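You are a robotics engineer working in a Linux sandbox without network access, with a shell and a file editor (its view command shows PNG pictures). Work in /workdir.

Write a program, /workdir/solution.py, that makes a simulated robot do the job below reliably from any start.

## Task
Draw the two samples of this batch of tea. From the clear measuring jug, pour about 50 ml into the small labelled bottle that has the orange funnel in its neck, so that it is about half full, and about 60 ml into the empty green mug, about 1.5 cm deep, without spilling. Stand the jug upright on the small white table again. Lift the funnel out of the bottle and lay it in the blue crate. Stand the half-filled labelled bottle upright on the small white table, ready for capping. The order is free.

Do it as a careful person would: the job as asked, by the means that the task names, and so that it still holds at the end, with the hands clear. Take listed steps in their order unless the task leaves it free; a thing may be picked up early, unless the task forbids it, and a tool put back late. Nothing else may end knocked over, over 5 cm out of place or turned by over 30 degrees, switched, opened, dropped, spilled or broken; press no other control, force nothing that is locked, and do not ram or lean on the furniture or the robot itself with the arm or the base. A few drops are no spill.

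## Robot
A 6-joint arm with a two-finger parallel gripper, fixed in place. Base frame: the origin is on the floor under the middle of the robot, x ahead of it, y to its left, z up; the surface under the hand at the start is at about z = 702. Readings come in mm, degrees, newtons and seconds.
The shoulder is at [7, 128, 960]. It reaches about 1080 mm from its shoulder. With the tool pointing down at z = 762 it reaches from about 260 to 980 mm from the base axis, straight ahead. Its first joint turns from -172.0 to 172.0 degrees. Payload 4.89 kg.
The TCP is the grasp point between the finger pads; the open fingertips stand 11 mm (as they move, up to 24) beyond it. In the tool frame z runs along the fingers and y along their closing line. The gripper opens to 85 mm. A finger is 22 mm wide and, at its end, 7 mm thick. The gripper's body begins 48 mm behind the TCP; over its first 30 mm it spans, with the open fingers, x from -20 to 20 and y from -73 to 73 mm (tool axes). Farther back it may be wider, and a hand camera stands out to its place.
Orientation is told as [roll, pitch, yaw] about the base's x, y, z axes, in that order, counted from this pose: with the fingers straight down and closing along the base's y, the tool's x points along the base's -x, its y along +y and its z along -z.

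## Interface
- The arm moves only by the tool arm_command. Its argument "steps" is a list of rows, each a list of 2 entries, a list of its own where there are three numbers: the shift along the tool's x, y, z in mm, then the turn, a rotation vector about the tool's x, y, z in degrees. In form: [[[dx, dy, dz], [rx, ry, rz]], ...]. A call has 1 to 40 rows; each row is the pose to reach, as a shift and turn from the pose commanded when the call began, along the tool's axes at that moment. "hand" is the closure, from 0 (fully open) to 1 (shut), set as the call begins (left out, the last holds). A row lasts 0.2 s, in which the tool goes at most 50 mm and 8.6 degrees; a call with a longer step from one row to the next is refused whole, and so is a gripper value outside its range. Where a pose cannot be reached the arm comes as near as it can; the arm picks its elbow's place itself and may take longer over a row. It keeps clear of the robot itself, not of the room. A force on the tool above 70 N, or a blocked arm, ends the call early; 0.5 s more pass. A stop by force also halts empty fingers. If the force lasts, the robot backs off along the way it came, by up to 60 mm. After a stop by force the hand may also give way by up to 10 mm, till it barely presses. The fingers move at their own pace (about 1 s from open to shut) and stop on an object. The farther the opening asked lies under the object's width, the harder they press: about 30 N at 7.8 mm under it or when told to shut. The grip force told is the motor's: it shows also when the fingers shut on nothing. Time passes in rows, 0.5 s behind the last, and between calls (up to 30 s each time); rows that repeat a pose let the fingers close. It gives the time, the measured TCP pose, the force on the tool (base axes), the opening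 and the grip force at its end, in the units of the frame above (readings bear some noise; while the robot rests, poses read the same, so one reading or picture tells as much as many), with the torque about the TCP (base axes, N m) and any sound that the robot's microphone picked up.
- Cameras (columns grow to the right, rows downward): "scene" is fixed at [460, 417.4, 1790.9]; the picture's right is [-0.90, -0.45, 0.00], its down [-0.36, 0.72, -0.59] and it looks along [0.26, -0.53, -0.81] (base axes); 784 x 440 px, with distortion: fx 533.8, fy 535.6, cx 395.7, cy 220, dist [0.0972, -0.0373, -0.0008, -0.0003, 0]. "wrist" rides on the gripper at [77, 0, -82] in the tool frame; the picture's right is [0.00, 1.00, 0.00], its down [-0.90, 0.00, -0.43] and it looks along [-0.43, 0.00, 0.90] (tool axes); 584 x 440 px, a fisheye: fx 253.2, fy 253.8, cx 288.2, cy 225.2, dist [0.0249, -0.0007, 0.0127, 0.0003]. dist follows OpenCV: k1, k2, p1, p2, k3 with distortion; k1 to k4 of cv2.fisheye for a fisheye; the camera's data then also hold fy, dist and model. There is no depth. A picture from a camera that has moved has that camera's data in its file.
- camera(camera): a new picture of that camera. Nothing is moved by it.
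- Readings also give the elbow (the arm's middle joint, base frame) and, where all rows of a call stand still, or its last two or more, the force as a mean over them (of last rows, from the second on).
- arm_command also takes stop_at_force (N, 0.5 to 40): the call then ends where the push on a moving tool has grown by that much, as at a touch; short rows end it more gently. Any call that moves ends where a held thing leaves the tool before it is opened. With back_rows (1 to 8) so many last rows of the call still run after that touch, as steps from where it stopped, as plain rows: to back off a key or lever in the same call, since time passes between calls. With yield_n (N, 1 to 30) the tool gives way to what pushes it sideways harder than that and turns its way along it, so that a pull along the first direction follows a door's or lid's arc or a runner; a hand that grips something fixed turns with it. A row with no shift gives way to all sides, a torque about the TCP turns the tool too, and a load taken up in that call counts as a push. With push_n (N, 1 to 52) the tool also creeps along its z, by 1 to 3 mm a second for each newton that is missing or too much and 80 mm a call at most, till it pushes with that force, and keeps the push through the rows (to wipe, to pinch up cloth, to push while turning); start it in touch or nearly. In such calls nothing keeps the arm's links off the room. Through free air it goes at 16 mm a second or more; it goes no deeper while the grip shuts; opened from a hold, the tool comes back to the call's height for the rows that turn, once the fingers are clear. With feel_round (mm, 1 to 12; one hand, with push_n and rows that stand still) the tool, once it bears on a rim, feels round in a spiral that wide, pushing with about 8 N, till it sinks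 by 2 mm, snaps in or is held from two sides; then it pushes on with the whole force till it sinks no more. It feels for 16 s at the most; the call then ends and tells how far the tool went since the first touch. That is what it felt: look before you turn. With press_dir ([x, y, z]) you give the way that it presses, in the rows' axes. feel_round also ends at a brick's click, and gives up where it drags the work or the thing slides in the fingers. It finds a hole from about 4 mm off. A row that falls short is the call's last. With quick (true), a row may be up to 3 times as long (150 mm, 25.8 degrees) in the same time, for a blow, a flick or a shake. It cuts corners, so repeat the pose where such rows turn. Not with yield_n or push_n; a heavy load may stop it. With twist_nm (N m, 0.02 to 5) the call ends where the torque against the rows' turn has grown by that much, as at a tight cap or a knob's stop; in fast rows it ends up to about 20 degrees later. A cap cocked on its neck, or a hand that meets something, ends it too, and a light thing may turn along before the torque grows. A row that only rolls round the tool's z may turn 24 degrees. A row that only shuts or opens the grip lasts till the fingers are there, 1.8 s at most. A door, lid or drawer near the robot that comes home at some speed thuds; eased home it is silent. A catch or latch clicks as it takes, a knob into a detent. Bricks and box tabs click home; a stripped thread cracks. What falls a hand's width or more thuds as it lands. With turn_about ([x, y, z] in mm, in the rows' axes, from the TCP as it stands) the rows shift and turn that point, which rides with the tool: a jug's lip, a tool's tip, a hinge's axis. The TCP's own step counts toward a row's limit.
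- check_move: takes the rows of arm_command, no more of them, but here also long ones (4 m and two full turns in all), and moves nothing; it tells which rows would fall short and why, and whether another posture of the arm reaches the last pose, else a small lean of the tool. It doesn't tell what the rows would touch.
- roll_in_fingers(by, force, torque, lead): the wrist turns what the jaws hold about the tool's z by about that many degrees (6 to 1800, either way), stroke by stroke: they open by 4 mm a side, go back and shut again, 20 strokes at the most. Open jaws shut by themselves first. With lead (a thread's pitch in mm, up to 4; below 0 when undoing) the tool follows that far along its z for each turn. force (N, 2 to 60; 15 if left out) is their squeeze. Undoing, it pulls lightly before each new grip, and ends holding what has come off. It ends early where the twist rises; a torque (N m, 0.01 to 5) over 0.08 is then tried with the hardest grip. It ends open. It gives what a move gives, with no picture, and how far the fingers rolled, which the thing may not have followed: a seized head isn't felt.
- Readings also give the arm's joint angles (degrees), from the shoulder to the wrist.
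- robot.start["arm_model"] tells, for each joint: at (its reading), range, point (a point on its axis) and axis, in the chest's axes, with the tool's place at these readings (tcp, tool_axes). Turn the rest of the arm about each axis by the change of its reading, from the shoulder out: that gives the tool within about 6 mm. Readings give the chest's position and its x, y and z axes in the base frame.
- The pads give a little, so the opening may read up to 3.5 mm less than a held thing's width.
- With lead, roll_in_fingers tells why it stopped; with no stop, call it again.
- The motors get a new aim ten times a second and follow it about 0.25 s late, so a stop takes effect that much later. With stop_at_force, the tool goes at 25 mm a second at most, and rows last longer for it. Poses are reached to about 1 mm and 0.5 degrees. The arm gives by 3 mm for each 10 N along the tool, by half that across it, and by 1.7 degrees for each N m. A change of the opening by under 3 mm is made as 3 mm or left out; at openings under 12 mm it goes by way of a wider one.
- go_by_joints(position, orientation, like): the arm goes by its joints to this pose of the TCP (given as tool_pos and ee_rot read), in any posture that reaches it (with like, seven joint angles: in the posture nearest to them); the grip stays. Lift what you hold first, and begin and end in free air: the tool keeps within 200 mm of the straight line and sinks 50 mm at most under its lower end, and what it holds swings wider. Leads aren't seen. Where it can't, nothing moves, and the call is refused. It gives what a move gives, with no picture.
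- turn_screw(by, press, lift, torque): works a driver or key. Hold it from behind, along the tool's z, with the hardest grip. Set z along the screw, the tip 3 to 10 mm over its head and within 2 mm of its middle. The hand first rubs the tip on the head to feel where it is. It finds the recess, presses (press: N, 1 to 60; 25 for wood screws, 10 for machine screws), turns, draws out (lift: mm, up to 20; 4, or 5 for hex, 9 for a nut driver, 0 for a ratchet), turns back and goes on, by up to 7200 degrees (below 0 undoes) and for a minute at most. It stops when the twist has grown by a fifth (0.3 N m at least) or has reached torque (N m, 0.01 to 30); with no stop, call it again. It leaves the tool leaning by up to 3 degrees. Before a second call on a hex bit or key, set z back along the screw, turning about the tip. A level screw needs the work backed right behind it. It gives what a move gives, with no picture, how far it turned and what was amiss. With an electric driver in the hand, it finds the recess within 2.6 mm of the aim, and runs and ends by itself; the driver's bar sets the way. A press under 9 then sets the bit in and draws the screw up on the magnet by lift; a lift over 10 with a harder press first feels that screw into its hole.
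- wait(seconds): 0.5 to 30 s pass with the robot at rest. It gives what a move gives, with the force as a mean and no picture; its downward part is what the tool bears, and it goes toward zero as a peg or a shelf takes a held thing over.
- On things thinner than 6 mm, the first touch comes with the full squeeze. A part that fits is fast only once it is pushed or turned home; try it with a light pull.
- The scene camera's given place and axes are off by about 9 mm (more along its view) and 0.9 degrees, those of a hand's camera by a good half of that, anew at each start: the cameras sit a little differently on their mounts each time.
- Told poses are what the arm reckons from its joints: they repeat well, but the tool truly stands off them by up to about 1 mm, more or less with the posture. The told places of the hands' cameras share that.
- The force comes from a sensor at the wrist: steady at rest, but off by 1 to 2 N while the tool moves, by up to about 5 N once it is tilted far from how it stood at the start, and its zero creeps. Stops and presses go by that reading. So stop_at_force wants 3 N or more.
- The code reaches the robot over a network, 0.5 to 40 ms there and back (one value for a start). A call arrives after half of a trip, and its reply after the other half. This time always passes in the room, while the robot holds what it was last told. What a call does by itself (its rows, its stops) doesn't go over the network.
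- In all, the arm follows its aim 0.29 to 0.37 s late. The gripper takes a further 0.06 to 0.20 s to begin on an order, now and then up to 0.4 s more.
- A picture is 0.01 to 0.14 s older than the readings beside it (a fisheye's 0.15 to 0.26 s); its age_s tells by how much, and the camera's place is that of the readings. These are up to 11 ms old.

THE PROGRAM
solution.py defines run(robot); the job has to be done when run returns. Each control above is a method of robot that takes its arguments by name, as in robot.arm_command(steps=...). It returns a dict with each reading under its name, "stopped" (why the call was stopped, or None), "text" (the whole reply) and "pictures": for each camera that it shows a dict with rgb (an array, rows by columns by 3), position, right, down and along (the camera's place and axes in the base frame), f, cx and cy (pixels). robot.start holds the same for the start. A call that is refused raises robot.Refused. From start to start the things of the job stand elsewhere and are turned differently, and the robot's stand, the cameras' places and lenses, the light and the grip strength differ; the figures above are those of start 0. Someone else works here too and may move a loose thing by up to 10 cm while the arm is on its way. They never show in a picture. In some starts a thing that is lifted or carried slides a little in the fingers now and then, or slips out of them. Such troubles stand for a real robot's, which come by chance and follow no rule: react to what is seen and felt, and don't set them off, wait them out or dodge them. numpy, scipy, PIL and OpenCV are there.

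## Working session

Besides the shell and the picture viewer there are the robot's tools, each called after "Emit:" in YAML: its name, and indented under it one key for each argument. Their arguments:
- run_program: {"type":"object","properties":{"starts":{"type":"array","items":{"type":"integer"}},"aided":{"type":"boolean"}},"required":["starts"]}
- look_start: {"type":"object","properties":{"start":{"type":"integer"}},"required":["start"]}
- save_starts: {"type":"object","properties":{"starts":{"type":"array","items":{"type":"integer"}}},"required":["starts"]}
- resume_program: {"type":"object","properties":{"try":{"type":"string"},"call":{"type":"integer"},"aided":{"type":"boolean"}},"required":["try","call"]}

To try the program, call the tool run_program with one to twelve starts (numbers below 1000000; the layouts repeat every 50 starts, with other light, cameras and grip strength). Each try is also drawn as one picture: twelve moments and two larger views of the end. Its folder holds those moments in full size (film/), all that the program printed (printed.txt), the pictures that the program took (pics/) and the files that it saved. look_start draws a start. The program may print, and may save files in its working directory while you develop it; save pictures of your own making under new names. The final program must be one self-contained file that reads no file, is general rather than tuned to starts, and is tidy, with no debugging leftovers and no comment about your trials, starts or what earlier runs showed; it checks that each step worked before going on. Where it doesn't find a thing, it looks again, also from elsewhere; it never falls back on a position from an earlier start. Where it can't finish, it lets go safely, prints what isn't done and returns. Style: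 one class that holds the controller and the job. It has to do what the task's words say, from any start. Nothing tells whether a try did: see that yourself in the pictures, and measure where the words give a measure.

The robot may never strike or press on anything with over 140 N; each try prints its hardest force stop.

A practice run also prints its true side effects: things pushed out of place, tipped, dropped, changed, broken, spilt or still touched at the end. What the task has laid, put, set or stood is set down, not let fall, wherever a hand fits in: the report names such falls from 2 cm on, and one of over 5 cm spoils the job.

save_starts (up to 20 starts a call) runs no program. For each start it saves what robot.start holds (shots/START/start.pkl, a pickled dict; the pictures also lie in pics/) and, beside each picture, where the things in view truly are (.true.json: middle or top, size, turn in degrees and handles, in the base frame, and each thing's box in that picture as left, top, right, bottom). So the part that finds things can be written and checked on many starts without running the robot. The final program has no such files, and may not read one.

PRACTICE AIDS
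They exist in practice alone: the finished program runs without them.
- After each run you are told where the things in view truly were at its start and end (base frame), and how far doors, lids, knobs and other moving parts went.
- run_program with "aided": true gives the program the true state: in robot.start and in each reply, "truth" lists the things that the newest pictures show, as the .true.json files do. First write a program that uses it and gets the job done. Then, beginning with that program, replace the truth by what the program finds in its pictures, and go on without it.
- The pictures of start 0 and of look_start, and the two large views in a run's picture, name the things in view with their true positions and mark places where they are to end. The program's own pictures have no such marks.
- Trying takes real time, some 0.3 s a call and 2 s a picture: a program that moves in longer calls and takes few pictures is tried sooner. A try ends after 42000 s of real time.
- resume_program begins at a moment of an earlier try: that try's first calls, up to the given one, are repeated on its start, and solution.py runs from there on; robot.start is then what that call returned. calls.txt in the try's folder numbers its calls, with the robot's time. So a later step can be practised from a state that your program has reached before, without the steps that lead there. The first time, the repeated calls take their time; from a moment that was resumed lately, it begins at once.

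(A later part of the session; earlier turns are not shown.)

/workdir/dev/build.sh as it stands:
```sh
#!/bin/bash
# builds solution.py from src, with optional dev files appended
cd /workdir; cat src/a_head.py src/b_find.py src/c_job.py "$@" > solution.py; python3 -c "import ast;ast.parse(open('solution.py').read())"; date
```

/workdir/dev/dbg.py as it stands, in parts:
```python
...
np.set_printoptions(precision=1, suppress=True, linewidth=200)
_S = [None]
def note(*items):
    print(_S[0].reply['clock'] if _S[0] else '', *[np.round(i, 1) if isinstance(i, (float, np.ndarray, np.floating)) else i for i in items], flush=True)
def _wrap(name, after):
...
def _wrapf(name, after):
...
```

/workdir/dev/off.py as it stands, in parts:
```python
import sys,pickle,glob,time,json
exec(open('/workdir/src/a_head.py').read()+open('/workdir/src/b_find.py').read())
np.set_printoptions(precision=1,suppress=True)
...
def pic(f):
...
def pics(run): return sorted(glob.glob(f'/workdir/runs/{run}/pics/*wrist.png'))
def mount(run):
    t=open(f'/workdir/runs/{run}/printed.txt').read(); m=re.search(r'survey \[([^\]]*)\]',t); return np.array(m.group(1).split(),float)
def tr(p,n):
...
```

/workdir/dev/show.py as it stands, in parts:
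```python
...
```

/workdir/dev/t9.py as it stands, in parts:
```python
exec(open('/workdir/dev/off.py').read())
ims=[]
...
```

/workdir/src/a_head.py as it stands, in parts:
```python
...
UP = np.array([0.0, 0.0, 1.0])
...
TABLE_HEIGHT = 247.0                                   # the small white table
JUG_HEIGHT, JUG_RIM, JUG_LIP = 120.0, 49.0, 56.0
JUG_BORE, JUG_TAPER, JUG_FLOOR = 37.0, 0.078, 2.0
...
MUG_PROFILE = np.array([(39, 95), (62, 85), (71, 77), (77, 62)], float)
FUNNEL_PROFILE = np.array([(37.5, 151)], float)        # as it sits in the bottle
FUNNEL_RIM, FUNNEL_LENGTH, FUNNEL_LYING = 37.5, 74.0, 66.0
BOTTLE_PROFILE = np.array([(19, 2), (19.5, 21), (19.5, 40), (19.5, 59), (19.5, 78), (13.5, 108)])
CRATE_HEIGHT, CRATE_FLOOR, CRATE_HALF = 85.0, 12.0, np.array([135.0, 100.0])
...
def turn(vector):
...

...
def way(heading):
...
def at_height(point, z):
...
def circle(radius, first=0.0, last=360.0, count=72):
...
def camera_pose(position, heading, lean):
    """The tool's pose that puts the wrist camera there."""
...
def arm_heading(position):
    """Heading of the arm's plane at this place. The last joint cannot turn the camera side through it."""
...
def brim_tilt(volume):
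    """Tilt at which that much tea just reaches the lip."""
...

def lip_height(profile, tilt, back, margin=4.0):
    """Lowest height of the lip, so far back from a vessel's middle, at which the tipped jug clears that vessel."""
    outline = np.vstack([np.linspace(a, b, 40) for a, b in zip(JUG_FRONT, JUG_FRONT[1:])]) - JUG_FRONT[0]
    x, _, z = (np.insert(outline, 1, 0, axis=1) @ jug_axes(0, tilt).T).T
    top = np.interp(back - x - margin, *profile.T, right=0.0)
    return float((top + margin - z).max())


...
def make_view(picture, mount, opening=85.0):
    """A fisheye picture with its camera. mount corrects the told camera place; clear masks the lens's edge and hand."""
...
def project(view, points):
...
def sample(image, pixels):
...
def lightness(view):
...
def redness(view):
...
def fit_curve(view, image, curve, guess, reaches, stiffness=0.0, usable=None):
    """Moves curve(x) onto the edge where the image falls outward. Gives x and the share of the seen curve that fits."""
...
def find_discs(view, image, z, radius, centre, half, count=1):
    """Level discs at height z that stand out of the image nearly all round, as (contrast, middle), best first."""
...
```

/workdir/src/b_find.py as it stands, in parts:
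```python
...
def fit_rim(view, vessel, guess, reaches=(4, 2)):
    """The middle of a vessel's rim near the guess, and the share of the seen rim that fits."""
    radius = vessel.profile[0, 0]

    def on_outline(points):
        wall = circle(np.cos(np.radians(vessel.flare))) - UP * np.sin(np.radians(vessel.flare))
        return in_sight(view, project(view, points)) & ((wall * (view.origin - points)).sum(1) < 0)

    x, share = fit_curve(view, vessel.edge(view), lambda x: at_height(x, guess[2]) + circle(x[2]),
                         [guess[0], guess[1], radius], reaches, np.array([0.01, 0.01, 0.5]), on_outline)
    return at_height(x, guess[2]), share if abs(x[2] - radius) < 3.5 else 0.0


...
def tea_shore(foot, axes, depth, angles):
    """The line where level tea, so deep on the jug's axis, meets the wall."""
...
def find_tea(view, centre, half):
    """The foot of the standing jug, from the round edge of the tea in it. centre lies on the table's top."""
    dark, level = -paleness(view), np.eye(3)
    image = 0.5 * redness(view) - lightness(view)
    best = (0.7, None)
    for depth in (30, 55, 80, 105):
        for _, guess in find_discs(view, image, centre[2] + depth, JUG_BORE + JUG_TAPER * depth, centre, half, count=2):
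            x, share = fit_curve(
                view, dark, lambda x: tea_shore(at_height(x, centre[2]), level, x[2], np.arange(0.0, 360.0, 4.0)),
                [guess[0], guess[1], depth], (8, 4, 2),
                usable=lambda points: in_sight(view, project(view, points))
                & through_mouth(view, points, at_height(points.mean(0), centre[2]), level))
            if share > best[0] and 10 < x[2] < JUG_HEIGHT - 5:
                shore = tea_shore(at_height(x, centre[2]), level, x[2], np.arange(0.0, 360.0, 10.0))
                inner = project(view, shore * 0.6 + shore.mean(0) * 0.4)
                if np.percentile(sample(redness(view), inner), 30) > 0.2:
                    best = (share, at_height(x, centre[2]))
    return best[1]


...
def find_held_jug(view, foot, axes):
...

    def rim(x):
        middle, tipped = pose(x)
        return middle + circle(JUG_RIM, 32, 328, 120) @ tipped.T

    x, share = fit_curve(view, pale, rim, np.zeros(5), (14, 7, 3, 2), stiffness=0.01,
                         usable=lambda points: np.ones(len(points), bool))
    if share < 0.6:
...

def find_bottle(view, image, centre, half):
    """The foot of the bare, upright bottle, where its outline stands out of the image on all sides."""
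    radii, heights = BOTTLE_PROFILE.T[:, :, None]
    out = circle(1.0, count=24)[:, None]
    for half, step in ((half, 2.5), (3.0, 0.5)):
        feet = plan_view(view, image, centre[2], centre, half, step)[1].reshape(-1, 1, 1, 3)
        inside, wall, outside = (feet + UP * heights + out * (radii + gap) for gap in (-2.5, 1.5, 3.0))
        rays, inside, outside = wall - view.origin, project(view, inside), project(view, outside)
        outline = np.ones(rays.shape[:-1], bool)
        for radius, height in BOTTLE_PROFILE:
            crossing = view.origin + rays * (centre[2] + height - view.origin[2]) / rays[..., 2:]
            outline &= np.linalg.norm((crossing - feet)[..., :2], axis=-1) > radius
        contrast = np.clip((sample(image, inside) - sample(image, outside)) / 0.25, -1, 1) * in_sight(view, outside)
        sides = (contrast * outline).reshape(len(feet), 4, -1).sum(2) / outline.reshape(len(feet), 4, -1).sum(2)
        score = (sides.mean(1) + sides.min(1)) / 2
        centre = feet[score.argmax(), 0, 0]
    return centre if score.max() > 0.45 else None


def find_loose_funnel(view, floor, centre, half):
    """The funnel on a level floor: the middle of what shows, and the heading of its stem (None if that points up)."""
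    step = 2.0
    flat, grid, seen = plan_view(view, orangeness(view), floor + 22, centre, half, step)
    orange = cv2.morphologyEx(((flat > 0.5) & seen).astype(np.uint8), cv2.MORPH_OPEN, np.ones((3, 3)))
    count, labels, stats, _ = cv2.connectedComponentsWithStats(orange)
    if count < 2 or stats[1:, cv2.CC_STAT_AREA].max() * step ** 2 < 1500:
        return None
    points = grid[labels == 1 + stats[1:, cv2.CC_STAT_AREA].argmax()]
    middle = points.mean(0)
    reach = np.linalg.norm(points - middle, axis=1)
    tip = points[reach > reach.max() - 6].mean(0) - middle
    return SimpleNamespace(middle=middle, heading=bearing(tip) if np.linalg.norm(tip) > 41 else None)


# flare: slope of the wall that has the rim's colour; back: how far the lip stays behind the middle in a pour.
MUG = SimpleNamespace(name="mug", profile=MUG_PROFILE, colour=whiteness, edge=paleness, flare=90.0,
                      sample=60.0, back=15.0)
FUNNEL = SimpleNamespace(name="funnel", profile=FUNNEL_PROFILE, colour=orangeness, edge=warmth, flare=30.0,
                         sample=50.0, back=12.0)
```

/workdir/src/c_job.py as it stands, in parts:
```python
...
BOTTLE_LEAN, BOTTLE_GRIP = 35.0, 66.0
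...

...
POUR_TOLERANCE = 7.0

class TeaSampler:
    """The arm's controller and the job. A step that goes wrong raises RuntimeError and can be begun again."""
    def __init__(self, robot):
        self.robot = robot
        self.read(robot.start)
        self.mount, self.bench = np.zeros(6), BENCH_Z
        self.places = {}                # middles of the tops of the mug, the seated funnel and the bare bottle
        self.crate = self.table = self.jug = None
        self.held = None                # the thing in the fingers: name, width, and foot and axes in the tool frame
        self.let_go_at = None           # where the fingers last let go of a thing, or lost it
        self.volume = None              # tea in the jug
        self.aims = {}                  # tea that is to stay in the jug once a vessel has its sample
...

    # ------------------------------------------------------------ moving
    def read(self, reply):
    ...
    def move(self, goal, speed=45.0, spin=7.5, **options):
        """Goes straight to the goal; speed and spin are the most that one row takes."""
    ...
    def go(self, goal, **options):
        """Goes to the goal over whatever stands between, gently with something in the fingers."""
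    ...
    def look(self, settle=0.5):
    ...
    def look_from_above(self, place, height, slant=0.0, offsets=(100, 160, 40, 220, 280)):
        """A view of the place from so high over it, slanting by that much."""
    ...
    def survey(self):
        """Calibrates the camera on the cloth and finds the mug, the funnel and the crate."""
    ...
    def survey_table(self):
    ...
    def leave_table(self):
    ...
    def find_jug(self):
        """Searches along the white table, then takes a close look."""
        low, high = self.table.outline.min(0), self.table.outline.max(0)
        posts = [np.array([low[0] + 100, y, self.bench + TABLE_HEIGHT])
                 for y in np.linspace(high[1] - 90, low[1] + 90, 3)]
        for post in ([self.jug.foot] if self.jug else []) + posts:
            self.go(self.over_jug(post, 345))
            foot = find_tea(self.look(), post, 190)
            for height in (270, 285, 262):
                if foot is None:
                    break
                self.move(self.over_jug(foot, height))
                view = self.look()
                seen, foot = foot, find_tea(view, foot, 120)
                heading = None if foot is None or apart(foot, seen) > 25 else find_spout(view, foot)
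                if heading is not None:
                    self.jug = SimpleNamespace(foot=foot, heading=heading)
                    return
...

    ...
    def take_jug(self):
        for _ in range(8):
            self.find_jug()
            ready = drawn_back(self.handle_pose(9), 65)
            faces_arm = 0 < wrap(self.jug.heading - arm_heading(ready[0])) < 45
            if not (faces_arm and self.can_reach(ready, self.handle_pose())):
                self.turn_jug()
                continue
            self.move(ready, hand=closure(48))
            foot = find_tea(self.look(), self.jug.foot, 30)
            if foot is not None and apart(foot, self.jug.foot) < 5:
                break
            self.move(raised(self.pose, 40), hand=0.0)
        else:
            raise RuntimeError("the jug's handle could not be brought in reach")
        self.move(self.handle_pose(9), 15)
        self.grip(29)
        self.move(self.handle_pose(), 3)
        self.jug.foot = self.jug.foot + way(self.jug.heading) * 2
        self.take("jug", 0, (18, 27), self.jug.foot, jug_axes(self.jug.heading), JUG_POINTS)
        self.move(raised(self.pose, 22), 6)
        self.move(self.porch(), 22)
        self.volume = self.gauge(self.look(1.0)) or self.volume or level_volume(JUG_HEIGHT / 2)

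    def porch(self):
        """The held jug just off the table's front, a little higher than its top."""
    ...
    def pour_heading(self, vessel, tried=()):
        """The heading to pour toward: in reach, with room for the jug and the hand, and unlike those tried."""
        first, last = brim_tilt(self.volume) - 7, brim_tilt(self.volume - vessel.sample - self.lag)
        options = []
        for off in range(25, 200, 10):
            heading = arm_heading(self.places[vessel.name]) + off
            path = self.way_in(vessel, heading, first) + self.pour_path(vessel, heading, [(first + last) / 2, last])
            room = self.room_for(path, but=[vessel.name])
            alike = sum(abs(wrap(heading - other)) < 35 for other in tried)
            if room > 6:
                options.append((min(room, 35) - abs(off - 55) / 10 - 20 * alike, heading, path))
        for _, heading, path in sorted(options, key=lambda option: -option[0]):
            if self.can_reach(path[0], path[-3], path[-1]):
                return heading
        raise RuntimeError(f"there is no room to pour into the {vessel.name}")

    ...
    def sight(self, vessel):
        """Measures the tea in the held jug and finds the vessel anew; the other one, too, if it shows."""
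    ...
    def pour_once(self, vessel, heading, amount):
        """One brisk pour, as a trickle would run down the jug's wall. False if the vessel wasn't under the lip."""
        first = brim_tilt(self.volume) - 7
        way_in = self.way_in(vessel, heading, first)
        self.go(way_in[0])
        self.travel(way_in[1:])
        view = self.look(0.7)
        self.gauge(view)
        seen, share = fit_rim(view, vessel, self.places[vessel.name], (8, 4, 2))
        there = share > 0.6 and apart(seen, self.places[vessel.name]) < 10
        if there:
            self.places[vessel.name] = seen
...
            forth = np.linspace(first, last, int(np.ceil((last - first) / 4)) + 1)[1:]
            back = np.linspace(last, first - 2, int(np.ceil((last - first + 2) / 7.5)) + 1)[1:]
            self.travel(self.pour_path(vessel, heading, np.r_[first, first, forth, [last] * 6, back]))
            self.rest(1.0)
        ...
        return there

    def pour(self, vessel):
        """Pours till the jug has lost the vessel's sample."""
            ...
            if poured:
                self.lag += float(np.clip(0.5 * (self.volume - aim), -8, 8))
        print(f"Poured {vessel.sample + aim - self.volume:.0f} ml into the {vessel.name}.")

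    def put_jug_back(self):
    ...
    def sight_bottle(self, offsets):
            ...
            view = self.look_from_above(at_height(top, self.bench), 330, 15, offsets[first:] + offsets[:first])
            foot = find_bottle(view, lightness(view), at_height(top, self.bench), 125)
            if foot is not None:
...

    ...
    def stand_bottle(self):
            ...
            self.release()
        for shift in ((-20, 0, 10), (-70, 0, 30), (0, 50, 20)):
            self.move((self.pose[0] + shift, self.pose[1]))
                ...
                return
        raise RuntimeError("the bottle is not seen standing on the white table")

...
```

View /workdir/pics/a.png

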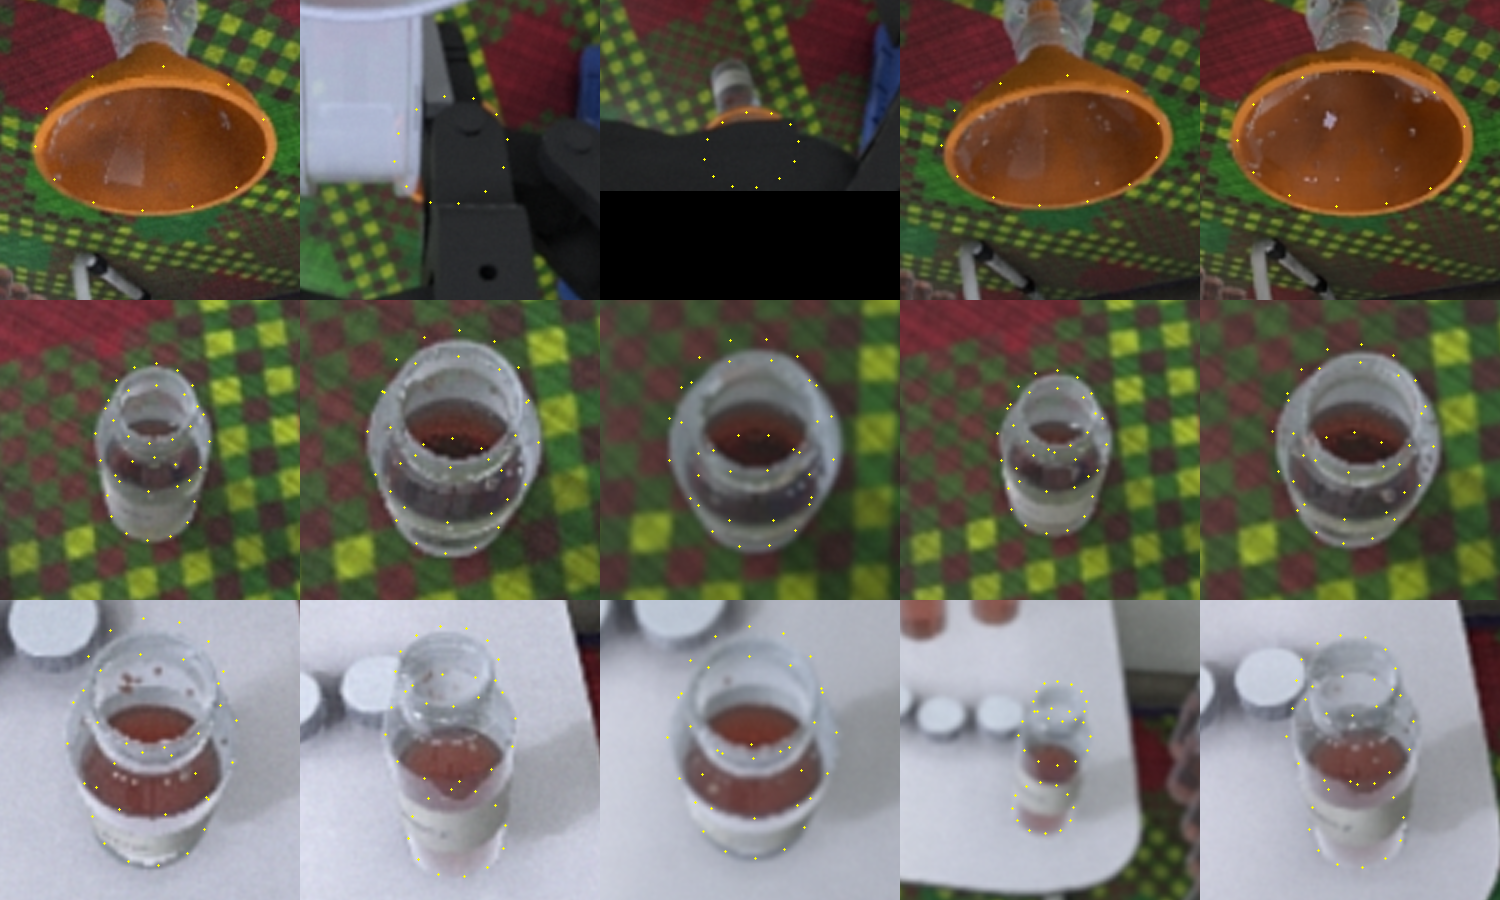

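```bash
cd /workdir && python3 - <<'E'
s=open('src/b_find.py').read()
s=s.replace('''    x, share = fit_curve(view, vessel.edge(view), lambda x: at_height(x, guess[2]) + circle(x[2]),
                         [guess[0], guess[1], radius], reaches, np.array([0.01, 0.01, 0.5]), on_outline)
''','''    def rim(x):
        return at_height(x, guess[2]) + circle(x[2]) @ turn([x[3], x[4], 0]).T

    stiffness = np.array([0.01, 0.01, 0.5, 1 / vessel.rock, 1 / vessel.rock])
    x, share = fit_curve(view, vessel.edge(view), rim, [guess[0], guess[1], radius, 0, 0], reaches, stiffness, on_outline)
''')
s=s.replace("flare=90.0,\n                      sample","flare=90.0, rock=0.1,\n                      sample").replace("flare=30.0,\n                         sample","flare=30.0, rock=8.0,\n                         sample")
s=s.replace("# flare: slope of the wall that has the rim's colour; back: how far the lip stays behind the middle in a pour.","# flare: slope of the wall that has the rim's colour; rock: how far the rim may tilt;\n# back: how far the lip stays behind the middle in a pour.")
s=s.replace('''def find_loose_funnel(''','''def sample_level(view, foot):
    """The depth of the tea in a bottle standing on the white table about there, from its round surface."""
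    red = redness(view)
    contrast, depth = max((find_discs(view, red, foot[2] + depth, BOTTLE_PROFILE[1, 0] - 2, foot, 6)[0][0], depth)
                          for depth in range(25, 80, 5))
    return depth if contrast > 0.3 else None


def find_loose_funnel(''')
open('src/b_find.py','w').write(s)
E
cat > dev/t10.py <<'E'
exec(open('/workdir/dev/off.py').read())
src=open('/workdir/src/b_find.py').read()
exec(src.replace("    return at_height(x, guess[2]), share if","    X[:]=x; return at_height(x, guess[2]), share if").replace("    return depth if contrast > 0.3 else None","    return depth,round(contrast,2)").replace("return centre if score.max() > 0.45 else None","return centre,score.max()"))
X=np.zeros(5)
V=lambda r,n,w=85:make_view(pic(f'/workdir/runs/015_start{r}/pics/{n}_wrist.png'),mount(f'015_start{r}'),w)
for r,ns,T in ((0,'101 105',(570,-100)),(5,'180 184 188 193 197 201',(570,0)),(36,'110 114 119 123',(620,-100)),(33,'103 107',(570,-50))):
    for n in ns.split():
        T=at_height(T,853); o=''
        for re_ in ((4,2),(8,4,2),(10,6,3,2)):
            k,s=fit_rim(V(r,n),FUNNEL,T,re_); o+=f' | {(k-T)[:2]} {X[2:]} {s:.2f}'
        print(r,n,o)
for prof in ([(19,2),(19.5,21),(19.5,40),(19.5,59),(19.5,78),(13.5,108)],[(19,2),(19.5,21),(19.5,40),(19.5,59),(19.5,76),(12,107)],[(19.5,2),(19.5,21),(19.5,40),(19.5,59),(19.5,80),(11.5,107)]):
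    BOTTLE_PROFILE=np.array(prof,float); o=''
    for r,ns,T in ((0,'132 137',(570,-100)),(5,'242 246',(570,0)),(36,'188 192',(620,-100)),(33,'133 138',(570,-50))):
        for n in ns.split():
            v=V(r,n,70); T=at_height(T,702); k,s=find_bottle(v,lightness(v),T,12); o+=f' {(k-T)[:2]}{s:.2f}'
    print(o)
for r,ns,T in ((0,'152 155 159 165 168',(855,-280)),(5,'260 264 267 273 276',(854,-182)),(36,'207 210 213 220',(905,-288)),(33,'153 156 159 166',(856,-238))):
    T=at_height(T,949); print(r,[(sample_level(V(r,n),T+[3,0,0]),sample_level(V(r,n),T+[0,45,0])[1]) for n in ns.split()])
E
python3 dev/t10.py
```

```text
0 101  | [ 1.9 -0.7] [39.5  0.3  0.3] 1.00 | [ 1.9 -0.7] [39.5  0.3  0.3] 1.00 | [ 1.9 -0.7] [39.5  0.3  0.3] 1.00
0 105  | [ 4.5 -0.6] [40.1  0.4  2.6] 0.98 | [ 4.5 -0.6] [40.1  0.4  2.6] 0.98 | [ 4.5 -0.6] [40.1  0.4  2.6] 0.98
5 180  | [2.7 2.8] [39.6 -4.7  1.7] 0.98 | [2.7 2.8] [39.6 -4.6  1.7] 0.98 | [2.7 2.8] [39.6 -4.6  1.7] 0.98
5 184  | [1. 2.] [39.8  0.6  0. ] 0.99 | [1. 2.] [39.8  0.7  0. ] 0.99 | [1. 2.] [39.8  0.7  0. ] 0.99
5 188  | [2.9 2.9] [39.7 -4.7  1.8] 0.98 | [3.  2.9] [39.7 -4.7  1.9] 0.98 | [3.  2.9] [39.7 -4.7  1.9] 0.98
5 193  | [1.2 1.8] [39.6  1.2 -0.8] 0.96 | [1.2 1.8] [39.6  0.8 -0.4] 0.96 | [1.2 1.8] [39.6  0.8 -0.5] 0.96
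5 197  | [3.4 2.9] [39.8 -4.6  1.7] 0.96 | [3.4 2.9] [39.8 -4.6  1.8] 0.98 | [3.4 2.9] [39.8 -4.6  1.8] 0.98
5 201  | [1.  1.4] [39.8  4.4 -1.8] 0.97 | [1.  1.4] [39.8  4.2 -1.5] 0.97 | [1.  1.4] [39.8  4.2 -1.5] 0.97
36 110  | [ 3.1 -0.2] [39.5 -0.6  2.3] 0.99 | [ 3.1 -0.2] [39.5 -0.8  2.1] 0.99 | [ 3.1 -0.2] [39.5 -0.8  2. ] 0.99
36 114  | [4.3 1.2] [39.8 -2.1  3.6] 0.94 | [4.3 1.2] [39.8 -2.1  3.6] 0.94 | [4.3 1.2] [39.8 -2.1  3.6] 0.96
36 119  | [2.6 0. ] [39.7  0.7  0. ] 0.97 | [2.6 0.1] [39.7  0.6  0. ] 0.97 | [2.6 0.1] [39.7  0.5  0. ] 0.97
36 123  | [4.4 0.9] [39.9 -2.3  3.6] 0.94 | [4.4 0.9] [39.9 -2.3  3.6] 0.98 | [4.4 0.9] [39.9 -2.3  3.6] 0.98
33 103  | [-1.1 -1.2] [39.6 -1.7 -2.5] 0.97 | [-1.1 -1.1] [39.6 -1.9 -2.7] 0.97 | [-1.1 -1.1] [39.6 -1.9 -2.7] 0.97
33 107  | [ 0.9 -0.4] [40.  -1.2 -3.4] 1.00 | [ 0.9 -0.4] [40.1 -1.2 -3.4] 1.00 | [ 0.9 -0.4] [40.1 -1.2 -3.4] 1.00
 [-2.  -2.5]1.00 [-3.  -2.5]1.00 [-2.  -3.5]1.00 [-2.5 -3.5]1.00 [-2.  -3.5]1.00 [-1.  -3.5]1.00 [-2.  -3.5]1.00 [-2. -4.]1.00
 [ 0.5 -0.5]0.99 [-2.  -1.5]1.00 [-1.5 -3. ]1.00 [-0.5 -1.5]0.99 [-1.5 -2. ]0.99 [ 0.  -1.5]1.00 [-1.  -2.5]1.00 [-1.5 -2.5]1.00
 [ 0.5 -0.5]0.99 [-1.  -1.5]1.00 [ 0. -1.]1.00 [-0.5 -1.5]1.00 [ 0.5 -1.5]0.99 [ 0.  -1.5]1.00 [-1.  -2.5]1.00 [ 0.5 -2. ]1.00
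0 [((40, 0.54), 0.01), ((35, 0.21), 0.0), ((35, 0.2), 0.01), ((45, 0.17), 0.0), ((35, 0.2), 0.0)]
5 [((30, 0.5), 0.01), ((30, 0.14), 0.01), ((30, 0.12), 0.01), ((30, 0.11), 0.0), ((30, 0.11), 0.0)]
36 [((30, 0.6), 0.01), ((35, 0.16), 0.0), ((35, 0.12), 0.01), ((40, 0.13), 0.01)]
33 [((35, 0.53), 0.01), ((30, 0.22), 0.01), ((45, 0.18), 0.01), ((25, 0.17), 0.01)]
```

```bash
cd /workdir && python3 - <<'E'
s=open('src/b_find.py').read()
s=s.replace("np.clip((sample(image, inside) - sample(image, outside)) / 0.25, -1, 1)","np.tanh((sample(image, inside) - sample(image, outside)) / 0.3)")
i=s.index('def sample_level'); j=s.index('def find_loose_funnel')
s=s[:i]+'''def sample_stands(view, foot):
    """Whether the round surface of the tea shows over that place on the white table, as in a standing bottle."""
    red = redness(view)
    return max(find_discs(view, red, foot[2] + depth, BOTTLE_PROFILE[0, 0] - 2, foot, 9)[0][0]
               for depth in range(30, 80, 10)) > 0.1


'''+s[j:]
s=s.replace("def find_bottle(view, image, centre, half):\n    \"\"\"The foot of the bare, upright bottle, where its outline stands out of the image on all sides.\"\"\"\n    radii,","def find_bottle(view, centre, half):\n    \"\"\"The foot of the bare, upright bottle, where its outline stands out of the cloth on all sides.\"\"\"\n    image = lightness(view)\n    radii,")
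open('src/b_find.py','w').write(s)
h=open('src/a_head.py').read()
h=h.replace("[(19, 2), (19.5, 21), (19.5, 40), (19.5, 59), (19.5, 78), (13.5, 108)]","[(19.5, 2), (19.5, 21), (19.5, 40), (19.5, 59), (19.5, 80), (11.5, 108)]")
h=h.replace("FUNNEL_PROFILE = np.array([(37.5, 151)], float) ","FUNNEL_PROFILE = np.array([(39.5, 151)], float) ")
open('src/a_head.py','w').write(h)
c=open('src/c_job.py').read()
c=c.replace("find_bottle(view, lightness(view), ","find_bottle(view, ")
c=c.replace('''            view = self.look()
            seen = find_bottle(view, foot, 12)''','''            seen = find_bottle(self.look(), foot, 12)''')
i=c.index("        for shift in ((-20, 0, 10), (-70, 0, 30)"); j=c.index('        raise RuntimeError("the bottle is not seen standing on the white')
c=c[:i]+'''        foot = at_height(self.let_go_at, self.bench + TABLE_HEIGHT)
        for back in (45, 20, 90):
            heading = arm_heading(foot) + 20
            self.go(camera_pose(foot - way(heading) * back + UP * 250, heading, BOTTLE_LEAN))
            if sample_stands(self.look(), foot):
                self.leave_table()
                return
'''+c[j:]
c=c.replace('''        self.move(self.porch(), 22)
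''','''        self.move(self.porch(), 22)
        self.jug.foot[0] += np.clip(self.table.front + 75 - self.jug.foot[0], 0, 25)     # to go back well off the edge
''')
open('src/c_job.py','w').write(c)
E
cat > dev/t11.py <<'E'
exec(open('/workdir/dev/off.py').read())
V=lambda r,n,w=85:make_view(pic(f'/workdir/runs/015_start{r}/pics/{n}_wrist.png'),mount(f'015_start{r}'),w)
o=''
for r,ns,T in ((0,'132 137',(570,-100)),(5,'242 246',(570,0)),(36,'188 192',(620,-100)),(33,'133 138',(570,-50))):
    for n in ns.split():
        T=at_height(T,702); o+=f' {(find_bottle(V(r,n,70),T+[3,4,0],12)-T)[:2]}'
print(o)
ims=[]
for r,n,T,rings in ((0,'155',(860,-282,949),[(18.5,44),(18.5,54)]),(36,'210',(909,-288,949),[(18.5,44),(18.5,54)]),(0,'101',(454.5,24.5,702),[(35,6),(35,21)]),(36,'110',(812,103,702),[(35,6),(35,21)])):
    v=V(r,n); T=np.array(T,float); sc=7; w=200
    im=cv2.resize(v.rgb[:,:,::-1],None,fx=sc,fy=sc,interpolation=cv2.INTER_CUBIC)
    for (rr,z),col in zip(rings,((0,255,255),(255,255,0))):
        for p in project(v,T+circle(rr,count=20)+UP*z): cv2.circle(im,tuple(int(a) for a in (p*sc+sc/2-.5).round()),1,col,-1)
    c=(project(v,T+UP*50)*sc).astype(int)+w; im=cv2.copyMakeBorder(im,w,w,w,w,0)
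    ims.append(im[c[1]-w:c[1]+w,c[0]-w:c[0]+w])
cv2.imwrite('/workdir/pics/a.png',np.hstack(ims))
E
python3 dev/t11.py
```

```text
 [ 0.  -0.5] [-1. -1.] [-0.5 -1.5] [-0.5 -1.5] [ 0.  -1.5] [ 0.  -1.5] [ 0. -2.] [-0.5 -2.5]
```

View /workdir/pics/a.png

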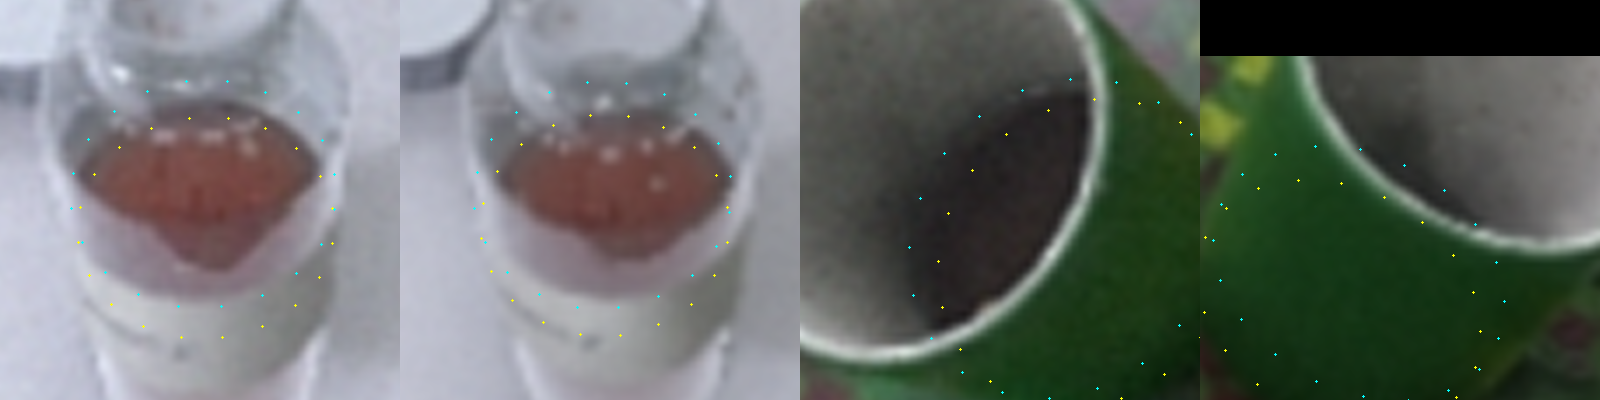

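```bash
cd /workdir && python3 - <<'E'
d=open('dev/dbg.py').read()
d=d.replace("for i in items], flush=True)","for i in items], flush=True, file=_LOG)").replace("_S = [None]\n","_S = [None]; _LOG = open('log.txt', 'w')\n")
d+='''_wrapf('sample_stands', lambda r, c, *a: note('  stands', r))
'''
open('dev/dbg.py','w').write(d)
o=open('dev/off.py').read()
o=o.replace("t=open(f'/workdir/runs/{run}/printed.txt').read();","t=''.join(open(f).read() for f in glob.glob(f'/workdir/runs/{run}/printed.txt')+glob.glob(f'/workdir/runs/{run}/**/log.txt',recursive=True));")
open('dev/off.py','w').write(o)
E
cat > dev/x_cal.py <<'E'


def run(robot):
    s = TeaSampler(robot); s.survey(); s.survey_table(); s.take_jug(); s.sight(MUG)
    x = s.places['mug'][0]
    series = (110, 50, 60, 70, 110, 110) if x > 450 and s.places['mug'][1] < 60 else (40, 30, 130, 95, 95, 95) if x < 350 else (80, 110, 110, 95, 50, 95)
    s.lag = 0.0
    for e in series:
        v = s.volume; s.pour_once(MUG, s.pour_heading(MUG), e); s.sight(MUG)
        print(f'{v:.0f} excess {e} tilts {brim_tilt(v):.1f} {brim_tilt(v - e):.1f} poured {v - s.volume:.1f}')
    s.put_jug_back(); s.look_from_above(s.places['mug'], 200, 15)
E
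dev/build.sh dev/dbg.py dev/x_cal.py
```

```text
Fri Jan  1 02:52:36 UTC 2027
```

Emit:
run_program:
  starts: [0,2,9]

```text
start 0: the program crashed; ended at 217 s after 136 calls; force stops 0; side effects: none; picture: runs/016_start0/film.png
truly, at the start (base frame, mm): measuring jug middle [907.0, 81.0, 1009.0], turned 10.0 degrees; labelled sample bottle middle [570.0, -100.0, 756.0], turned -90.0 degrees; tasting mug middle [439.0, 35.0, 749.0], turned 146.0 degrees; white lap table top [965.0, -100.0, 949.0], turned -90.0 degrees; small orange funnel middle [570.0, -100.0, 815.0], turned -90.0 degrees; crate top [503.0, -442.0, 714.0], turned 62.0 degrees; blue bottle cap middle [256.0, 474.0, 862.0], turned -70.0 degrees
truly, at the end (base frame, mm): measuring jug middle [908.0, 82.0, 1009.0], turned 10.0 degrees; labelled sample bottle middle [570.0, -100.0, 756.0], turned -90.0 degrees; tasting mug middle [439.0, 35.0, 749.0], turned 146.0 degrees; white lap table top [965.0, -100.0, 949.0], turned -90.0 degrees; small orange funnel middle [570.0, -100.0, 815.0], turned -90.0 degrees; crate top [503.0, -442.0, 714.0], turned 62.0 degrees; open tea bottle middle [890.0, -105.0, 1003.0], turned 50.0 degrees; white screw cap middle [1025.0, -207.0, 1053.0], turned 145.0 degrees; white screw cap middle [927.0, -220.0, 956.0], turned 120.0 degrees; white screw cap middle [927.0, -259.0, 956.0], turned -30.0 degrees; white screw cap middle [1024.0, -162.0, 1053.0], turned 98.0 degrees; white screw cap middle [1038.0, -260.0, 1053.0], turned -168.0 degrees; white screw cap middle [942.0, -186.0, 956.0], turned -90.0 degrees; white screw cap middle [1025.0, -119.0, 1053.0], turned 51.0 degrees; small tea bottle middle [1025.0, -207.0, 1003.0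], turned 145.0 degrees; small tea bottle middle [1024.0, -162.0, 1003.0], turned 98.0 degrees
369 excess 110 tilts 39.9 50.6 poured 66.2
303 excess 50 tilts 46.7 51.1 poured 23.5
279 excess 60 tilts 48.8 53.8 poured 29.2
250 excess 70 tilts 51.3 56.9 poured 37.7
212 excess 110 tilts 54.3 63.9 poured 68.5
144 excess 110 tilts 60.0 72.0 poured 80.2
Traceback (most recent call last):
  File "solution.py", line 1313, in run
    s.put_jug_back(); s.look_from_above(s.places['mug'], 200, 15)
    ~~~~~~~~~~~~~~^^
  File "solution.py", line 1024, in put_jug_back
    self.find_jug()
    ~~~~~~~~~~~~~^^
  File "solution.py", line 1268, in g
    r = f(self, *a, **k); after(self, r, *a); return r
  File "solution.py", line 833, in find_jug
    raise RuntimeError("the jug was not found standing on the white table")
RuntimeError: the jug was not found standing on the white table

start 2: the program ran to its end; ended at 221 s after 129 calls; force stops 0; side effects: none; picture: runs/016_start2/film.png
truly, at the start (base frame, mm): measuring jug middle [907.0, 131.0, 1009.0], turned 10.0 degrees; labelled sample bottle middle [570.0, -50.0, 756.0], turned -90.0 degrees; tasting mug middle [306.0, 158.0, 749.0], turned 54.0 degrees; white lap table top [965.0, -50.0, 949.0], turned -90.0 degrees; small orange funnel middle [570.0, -50.0, 815.0], turned -90.0 degrees; crate top [368.0, -170.0, 714.0], turned 70.0 degrees
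truly, at the end (base frame, mm): measuring jug middle [909.0, 131.0, 1009.0], turned 10.0 degrees; labelled sample bottle middle [570.0, -50.0, 756.0], turned -90.0 degrees; tasting mug middle [306.0, 158.0, 749.0], turned 54.0 degrees; white lap table top [965.0, -50.0, 949.0], turned -90.0 degrees; small orange funnel middle [570.0, -50.0, 815.0], turned -90.0 degrees; bottle crate middle [368.0, -170.0, 745.0], turned 70.0 degrees; barrel plug middle [344.0, 368.0, 707.0], turned -65.0 degrees
truly, parts that move: phone side button slides from 0 (shut) to 1 (open) mm: -0 at the start, -0 to -0 on the way, -0 at the end
370 excess 40 tilts 39.7 44.0 poured 16.8
353 excess 30 tilts 41.6 44.7 poured 10.4
343 excess 130 tilts 42.7 54.3 poured 73.6
269 excess 95 tilts 49.7 57.4 poured 49.9
219 excess 95 tilts 53.8 61.7 poured 50.8
169 excess 95 tilts 57.9 66.9 poured 57.1

start 9: the program crashed; ended at 224 s after 136 calls; force stops 0; side effects: none; picture: runs/016_start9/film.png
truly, at the start (base frame, mm): measuring jug middle [907.0, 131.0, 1009.0], turned 10.0 degrees; labelled sample bottle middle [570.0, -50.0, 756.0], turned -90.0 degrees; tasting mug middle [465.0, 150.0, 749.0], turned -29.0 degrees; white lap table top [965.0, -50.0, 949.0], turned -90.0 degrees; small orange funnel middle [570.0, -50.0, 815.0], turned -90.0 degrees; crate top [391.0, -375.0, 714.0], turned -69.0 degrees; open tea bottle middle [892.0, 45.0, 1003.0], turned -20.0 degrees; open tea bottle middle [890.0, -55.0, 1003.0], turned 50.0 degrees
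truly, at the end (base frame, mm): measuring jug middle [908.0, 131.0, 1009.0], turned 10.0 degrees; labelled sample bottle middle [570.0, -50.0, 756.0], turned -90.0 degrees; tasting mug middle [465.0, 150.0, 749.0], turned -29.0 degrees; white lap table top [965.0, -50.0, 949.0], turned -90.0 degrees; small orange funnel middle [570.0, -50.0, 815.0], turned -90.0 degrees; crate top [391.0, -375.0, 714.0], turned -69.0 degrees; open tea bottle middle [890.0, -55.0, 1003.0], turned 50.0 degrees; white screw cap middle [1025.0, -157.0, 1053.0], turned 145.0 degrees; white screw cap middle [927.0, -209.0, 956.0], turned -30.0 degrees; white screw cap middle [927.0, -170.0, 956.0], turned 120.0 degrees; white screw cap middle [1038.0, -210.0, 1053.0], turned -168.0 degrees; white screw cap middle [1024.0, -112.0, 1053.0], turned 98.0 degrees; white screw cap middle [942.0, -136.0, 956.0], turned -90.0 degrees; white screw cap middle [1025.0, -68.0, 1053.0], turned 51.0 degrees; small tea bottle middle [1025.0, -157.0, 1003.0], turned 145.0 degrees; small tea bottle middle [1038.0, -210.0, 1003.0], turned -168.0 degrees
368 excess 80 tilts 39.9 48.0 poured 43.7
325 excess 110 tilts 44.5 54.1 poured 60.1
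265 excess 110 tilts 50.1 59.1 poured 61.9
203 excess 95 tilts 55.1 63.3 poured 52.2
151 excess 50 tilts 59.4 64.1 poured 26.3
124 excess 95 tilts 61.8 72.8 poured 67.9
Traceback (most recent call last):
  File "solution.py", line 1313, in run
    s.put_jug_back(); s.look_from_above(s.places['mug'], 200, 15)
    ~~~~~~~~~~~~~~^^
  File "solution.py", line 1024, in put_jug_back
    self.find_jug()
    ~~~~~~~~~~~~~^^
  File "solution.py", line 1268, in g
    r = f(self, *a, **k); after(self, r, *a); return r
  File "solution.py", line 833, in find_jug
    raise RuntimeError("the jug was not found standing on the white table")
RuntimeError: the jug was not found standing on the white table
```

```bash
cd /workdir && ls runs/016_start0; cat > dev/t12.py <<'E'
exec(open('/workdir/dev/off.py').read())
src=open('/workdir/src/b_find.py').read()
exec(src.replace("            if share > best[0] and 10 <","            print('   ',depth,x,round(share,2),round(np.percentile(sample(redness(view),project(view,at_height(x,949+x[2])+circle(22))),30),2)) if share>.5 else 0\n            if share > best[0] and 10 <"))
for r,T in (('016_start0',(923,84)),('016_start9',(923,134))):
    for f in pics(r)[-5:-3]:
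        print(f[-30:]); print(find_tea(make_view(pic(f),mount(r)),at_height(T,949),30))
E
python3 dev/t12.py; python3 dev/show.py pics/a.png 1.2 4 130,30,450,300 $(ls runs/016_start0/pics/*wrist.png | tail -5 | head -2) $(ls runs/016_start9/pics/*wrist.png | tail -5 | head -2)
```

```text
calls.txt
film
film.png
log.txt
pics
printed.txt
solution.py
/016_start0/pics/151_wrist.png
    30 [924.1  85.   19.4] 1.0 0.0
    55 [924.1  84.9  19.5] 1.0 0.0
None
/016_start0/pics/154_wrist.png
    30 [924.4  85.2  19.4] 1.0 0.02
    55 [924.4  85.2  19.4] 1.0 0.02
    105 [884.7 169.1  88. ] 0.54 0.0
None
/016_start9/pics/151_wrist.png
    30 [925.2 133.2  16.9] 1.0 0.1
    55 [925.2 133.2  16.9] 1.0 0.1
None
/016_start9/pics/154_wrist.png
    30 [925.3 133.7  16.7] 0.98 0.2
None
```

View /workdir/pics/a.png

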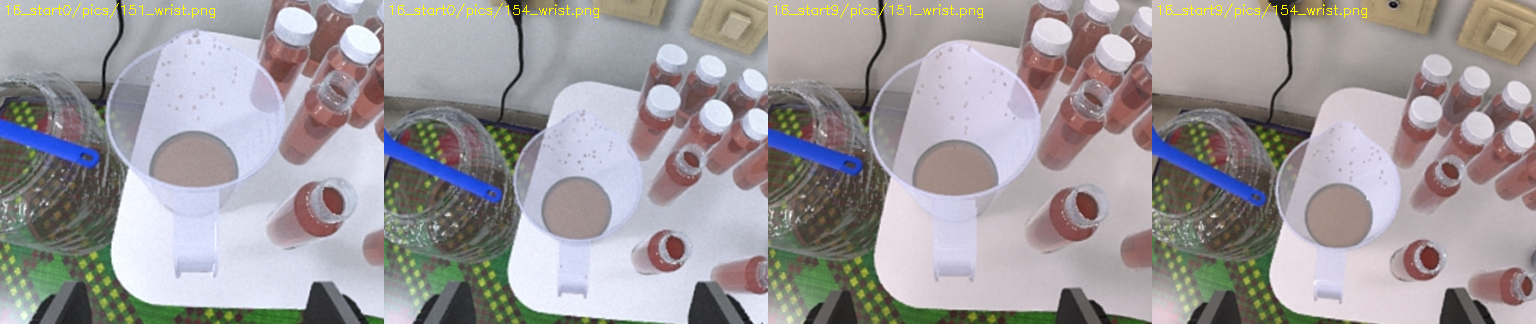

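```bash
cd /workdir && python3 - <<'E'
s=open('src/b_find.py').read()
s=s.replace('''            if share > best[0] and 10 < x[2] < JUG_HEIGHT - 5:
                shore = tea_shore(at_height(x, centre[2]), level, x[2], np.arange(0.0, 360.0, 10.0))
                inner = project(view, shore * 0.6 + shore.mean(0) * 0.4)
                if np.percentile(sample(redness(view), inner), 30) > 0.2:
                    best = (share, at_height(x, centre[2]))
''','''            inner = project(view, at_height(x, centre[2] + x[2]) + circle(0.6 * JUG_BORE))
            red, shallow = np.percentile(sample(redness(view), inner), 30) > 0.2, x[2] < 35 and share > 0.9
            if share > best[0] and 4 < x[2] < JUG_HEIGHT - 5 and (red or shallow):
                best = (share, at_height(x, centre[2]))
''')
s=s.replace("sample=60.0","sample=62.0").replace("sample=50.0","sample=52.0")
s=s.replace("# back: how far","# sample: what the jug gives up for it, with the drops that stay behind; back: how far")
s=s.replace("back: how far the lip stays behind the middle in a pour.","back: the lip's place behind the middle.")
open('src/b_find.py','w').write(s)
h=open('src/a_head.py').read()
h=h.replace('''def lip_height(''','''def pour_tilt(volume, amount):
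    """Tilt at which a brisk pour gives that amount: 7.1 ml a degree past the brim, later from a full jug."""
    return brim_tilt(volume) + 1.0 + amount / 7.1 + max(volume - 300, 0) / 75


def lip_height(''')
open('src/a_head.py','w').write(h)
c=open('src/c_job.py').read()
c=c.replace("POUR_LAG = 40.0             # ml by which a pour of this pace stays behind what its tilt would give at rest\n","")
c=c.replace("        self.lag = POUR_LAG\n","        self.lag = 0.0                  # ml by which pours have stayed behind their aim\n")
c=c.replace("brim_tilt(self.volume - vessel.sample - self.lag)","pour_tilt(self.volume, vessel.sample + self.lag)")
c=c.replace("last = brim_tilt(self.volume - amount - self.lag)","last = pour_tilt(self.volume, amount + self.lag)")
c=c.replace("float(np.clip(0.5 * (self.volume - aim), -8, 8))","float(np.clip(0.4 * (self.volume - aim), -6, 6))")
open('src/c_job.py','w').write(c)
E
python3 dev/t12.py | grep -v "^  "; dev/build.sh dev/dbg.py
```

```text
/016_start0/pics/151_wrist.png
[924.1  85.  949. ]
/016_start0/pics/154_wrist.png
[924.4  85.2 949. ]
/016_start9/pics/151_wrist.png
[925.2 133.2 949. ]
/016_start9/pics/154_wrist.png
[925.3 133.7 949. ]
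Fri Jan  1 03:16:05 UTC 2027
```

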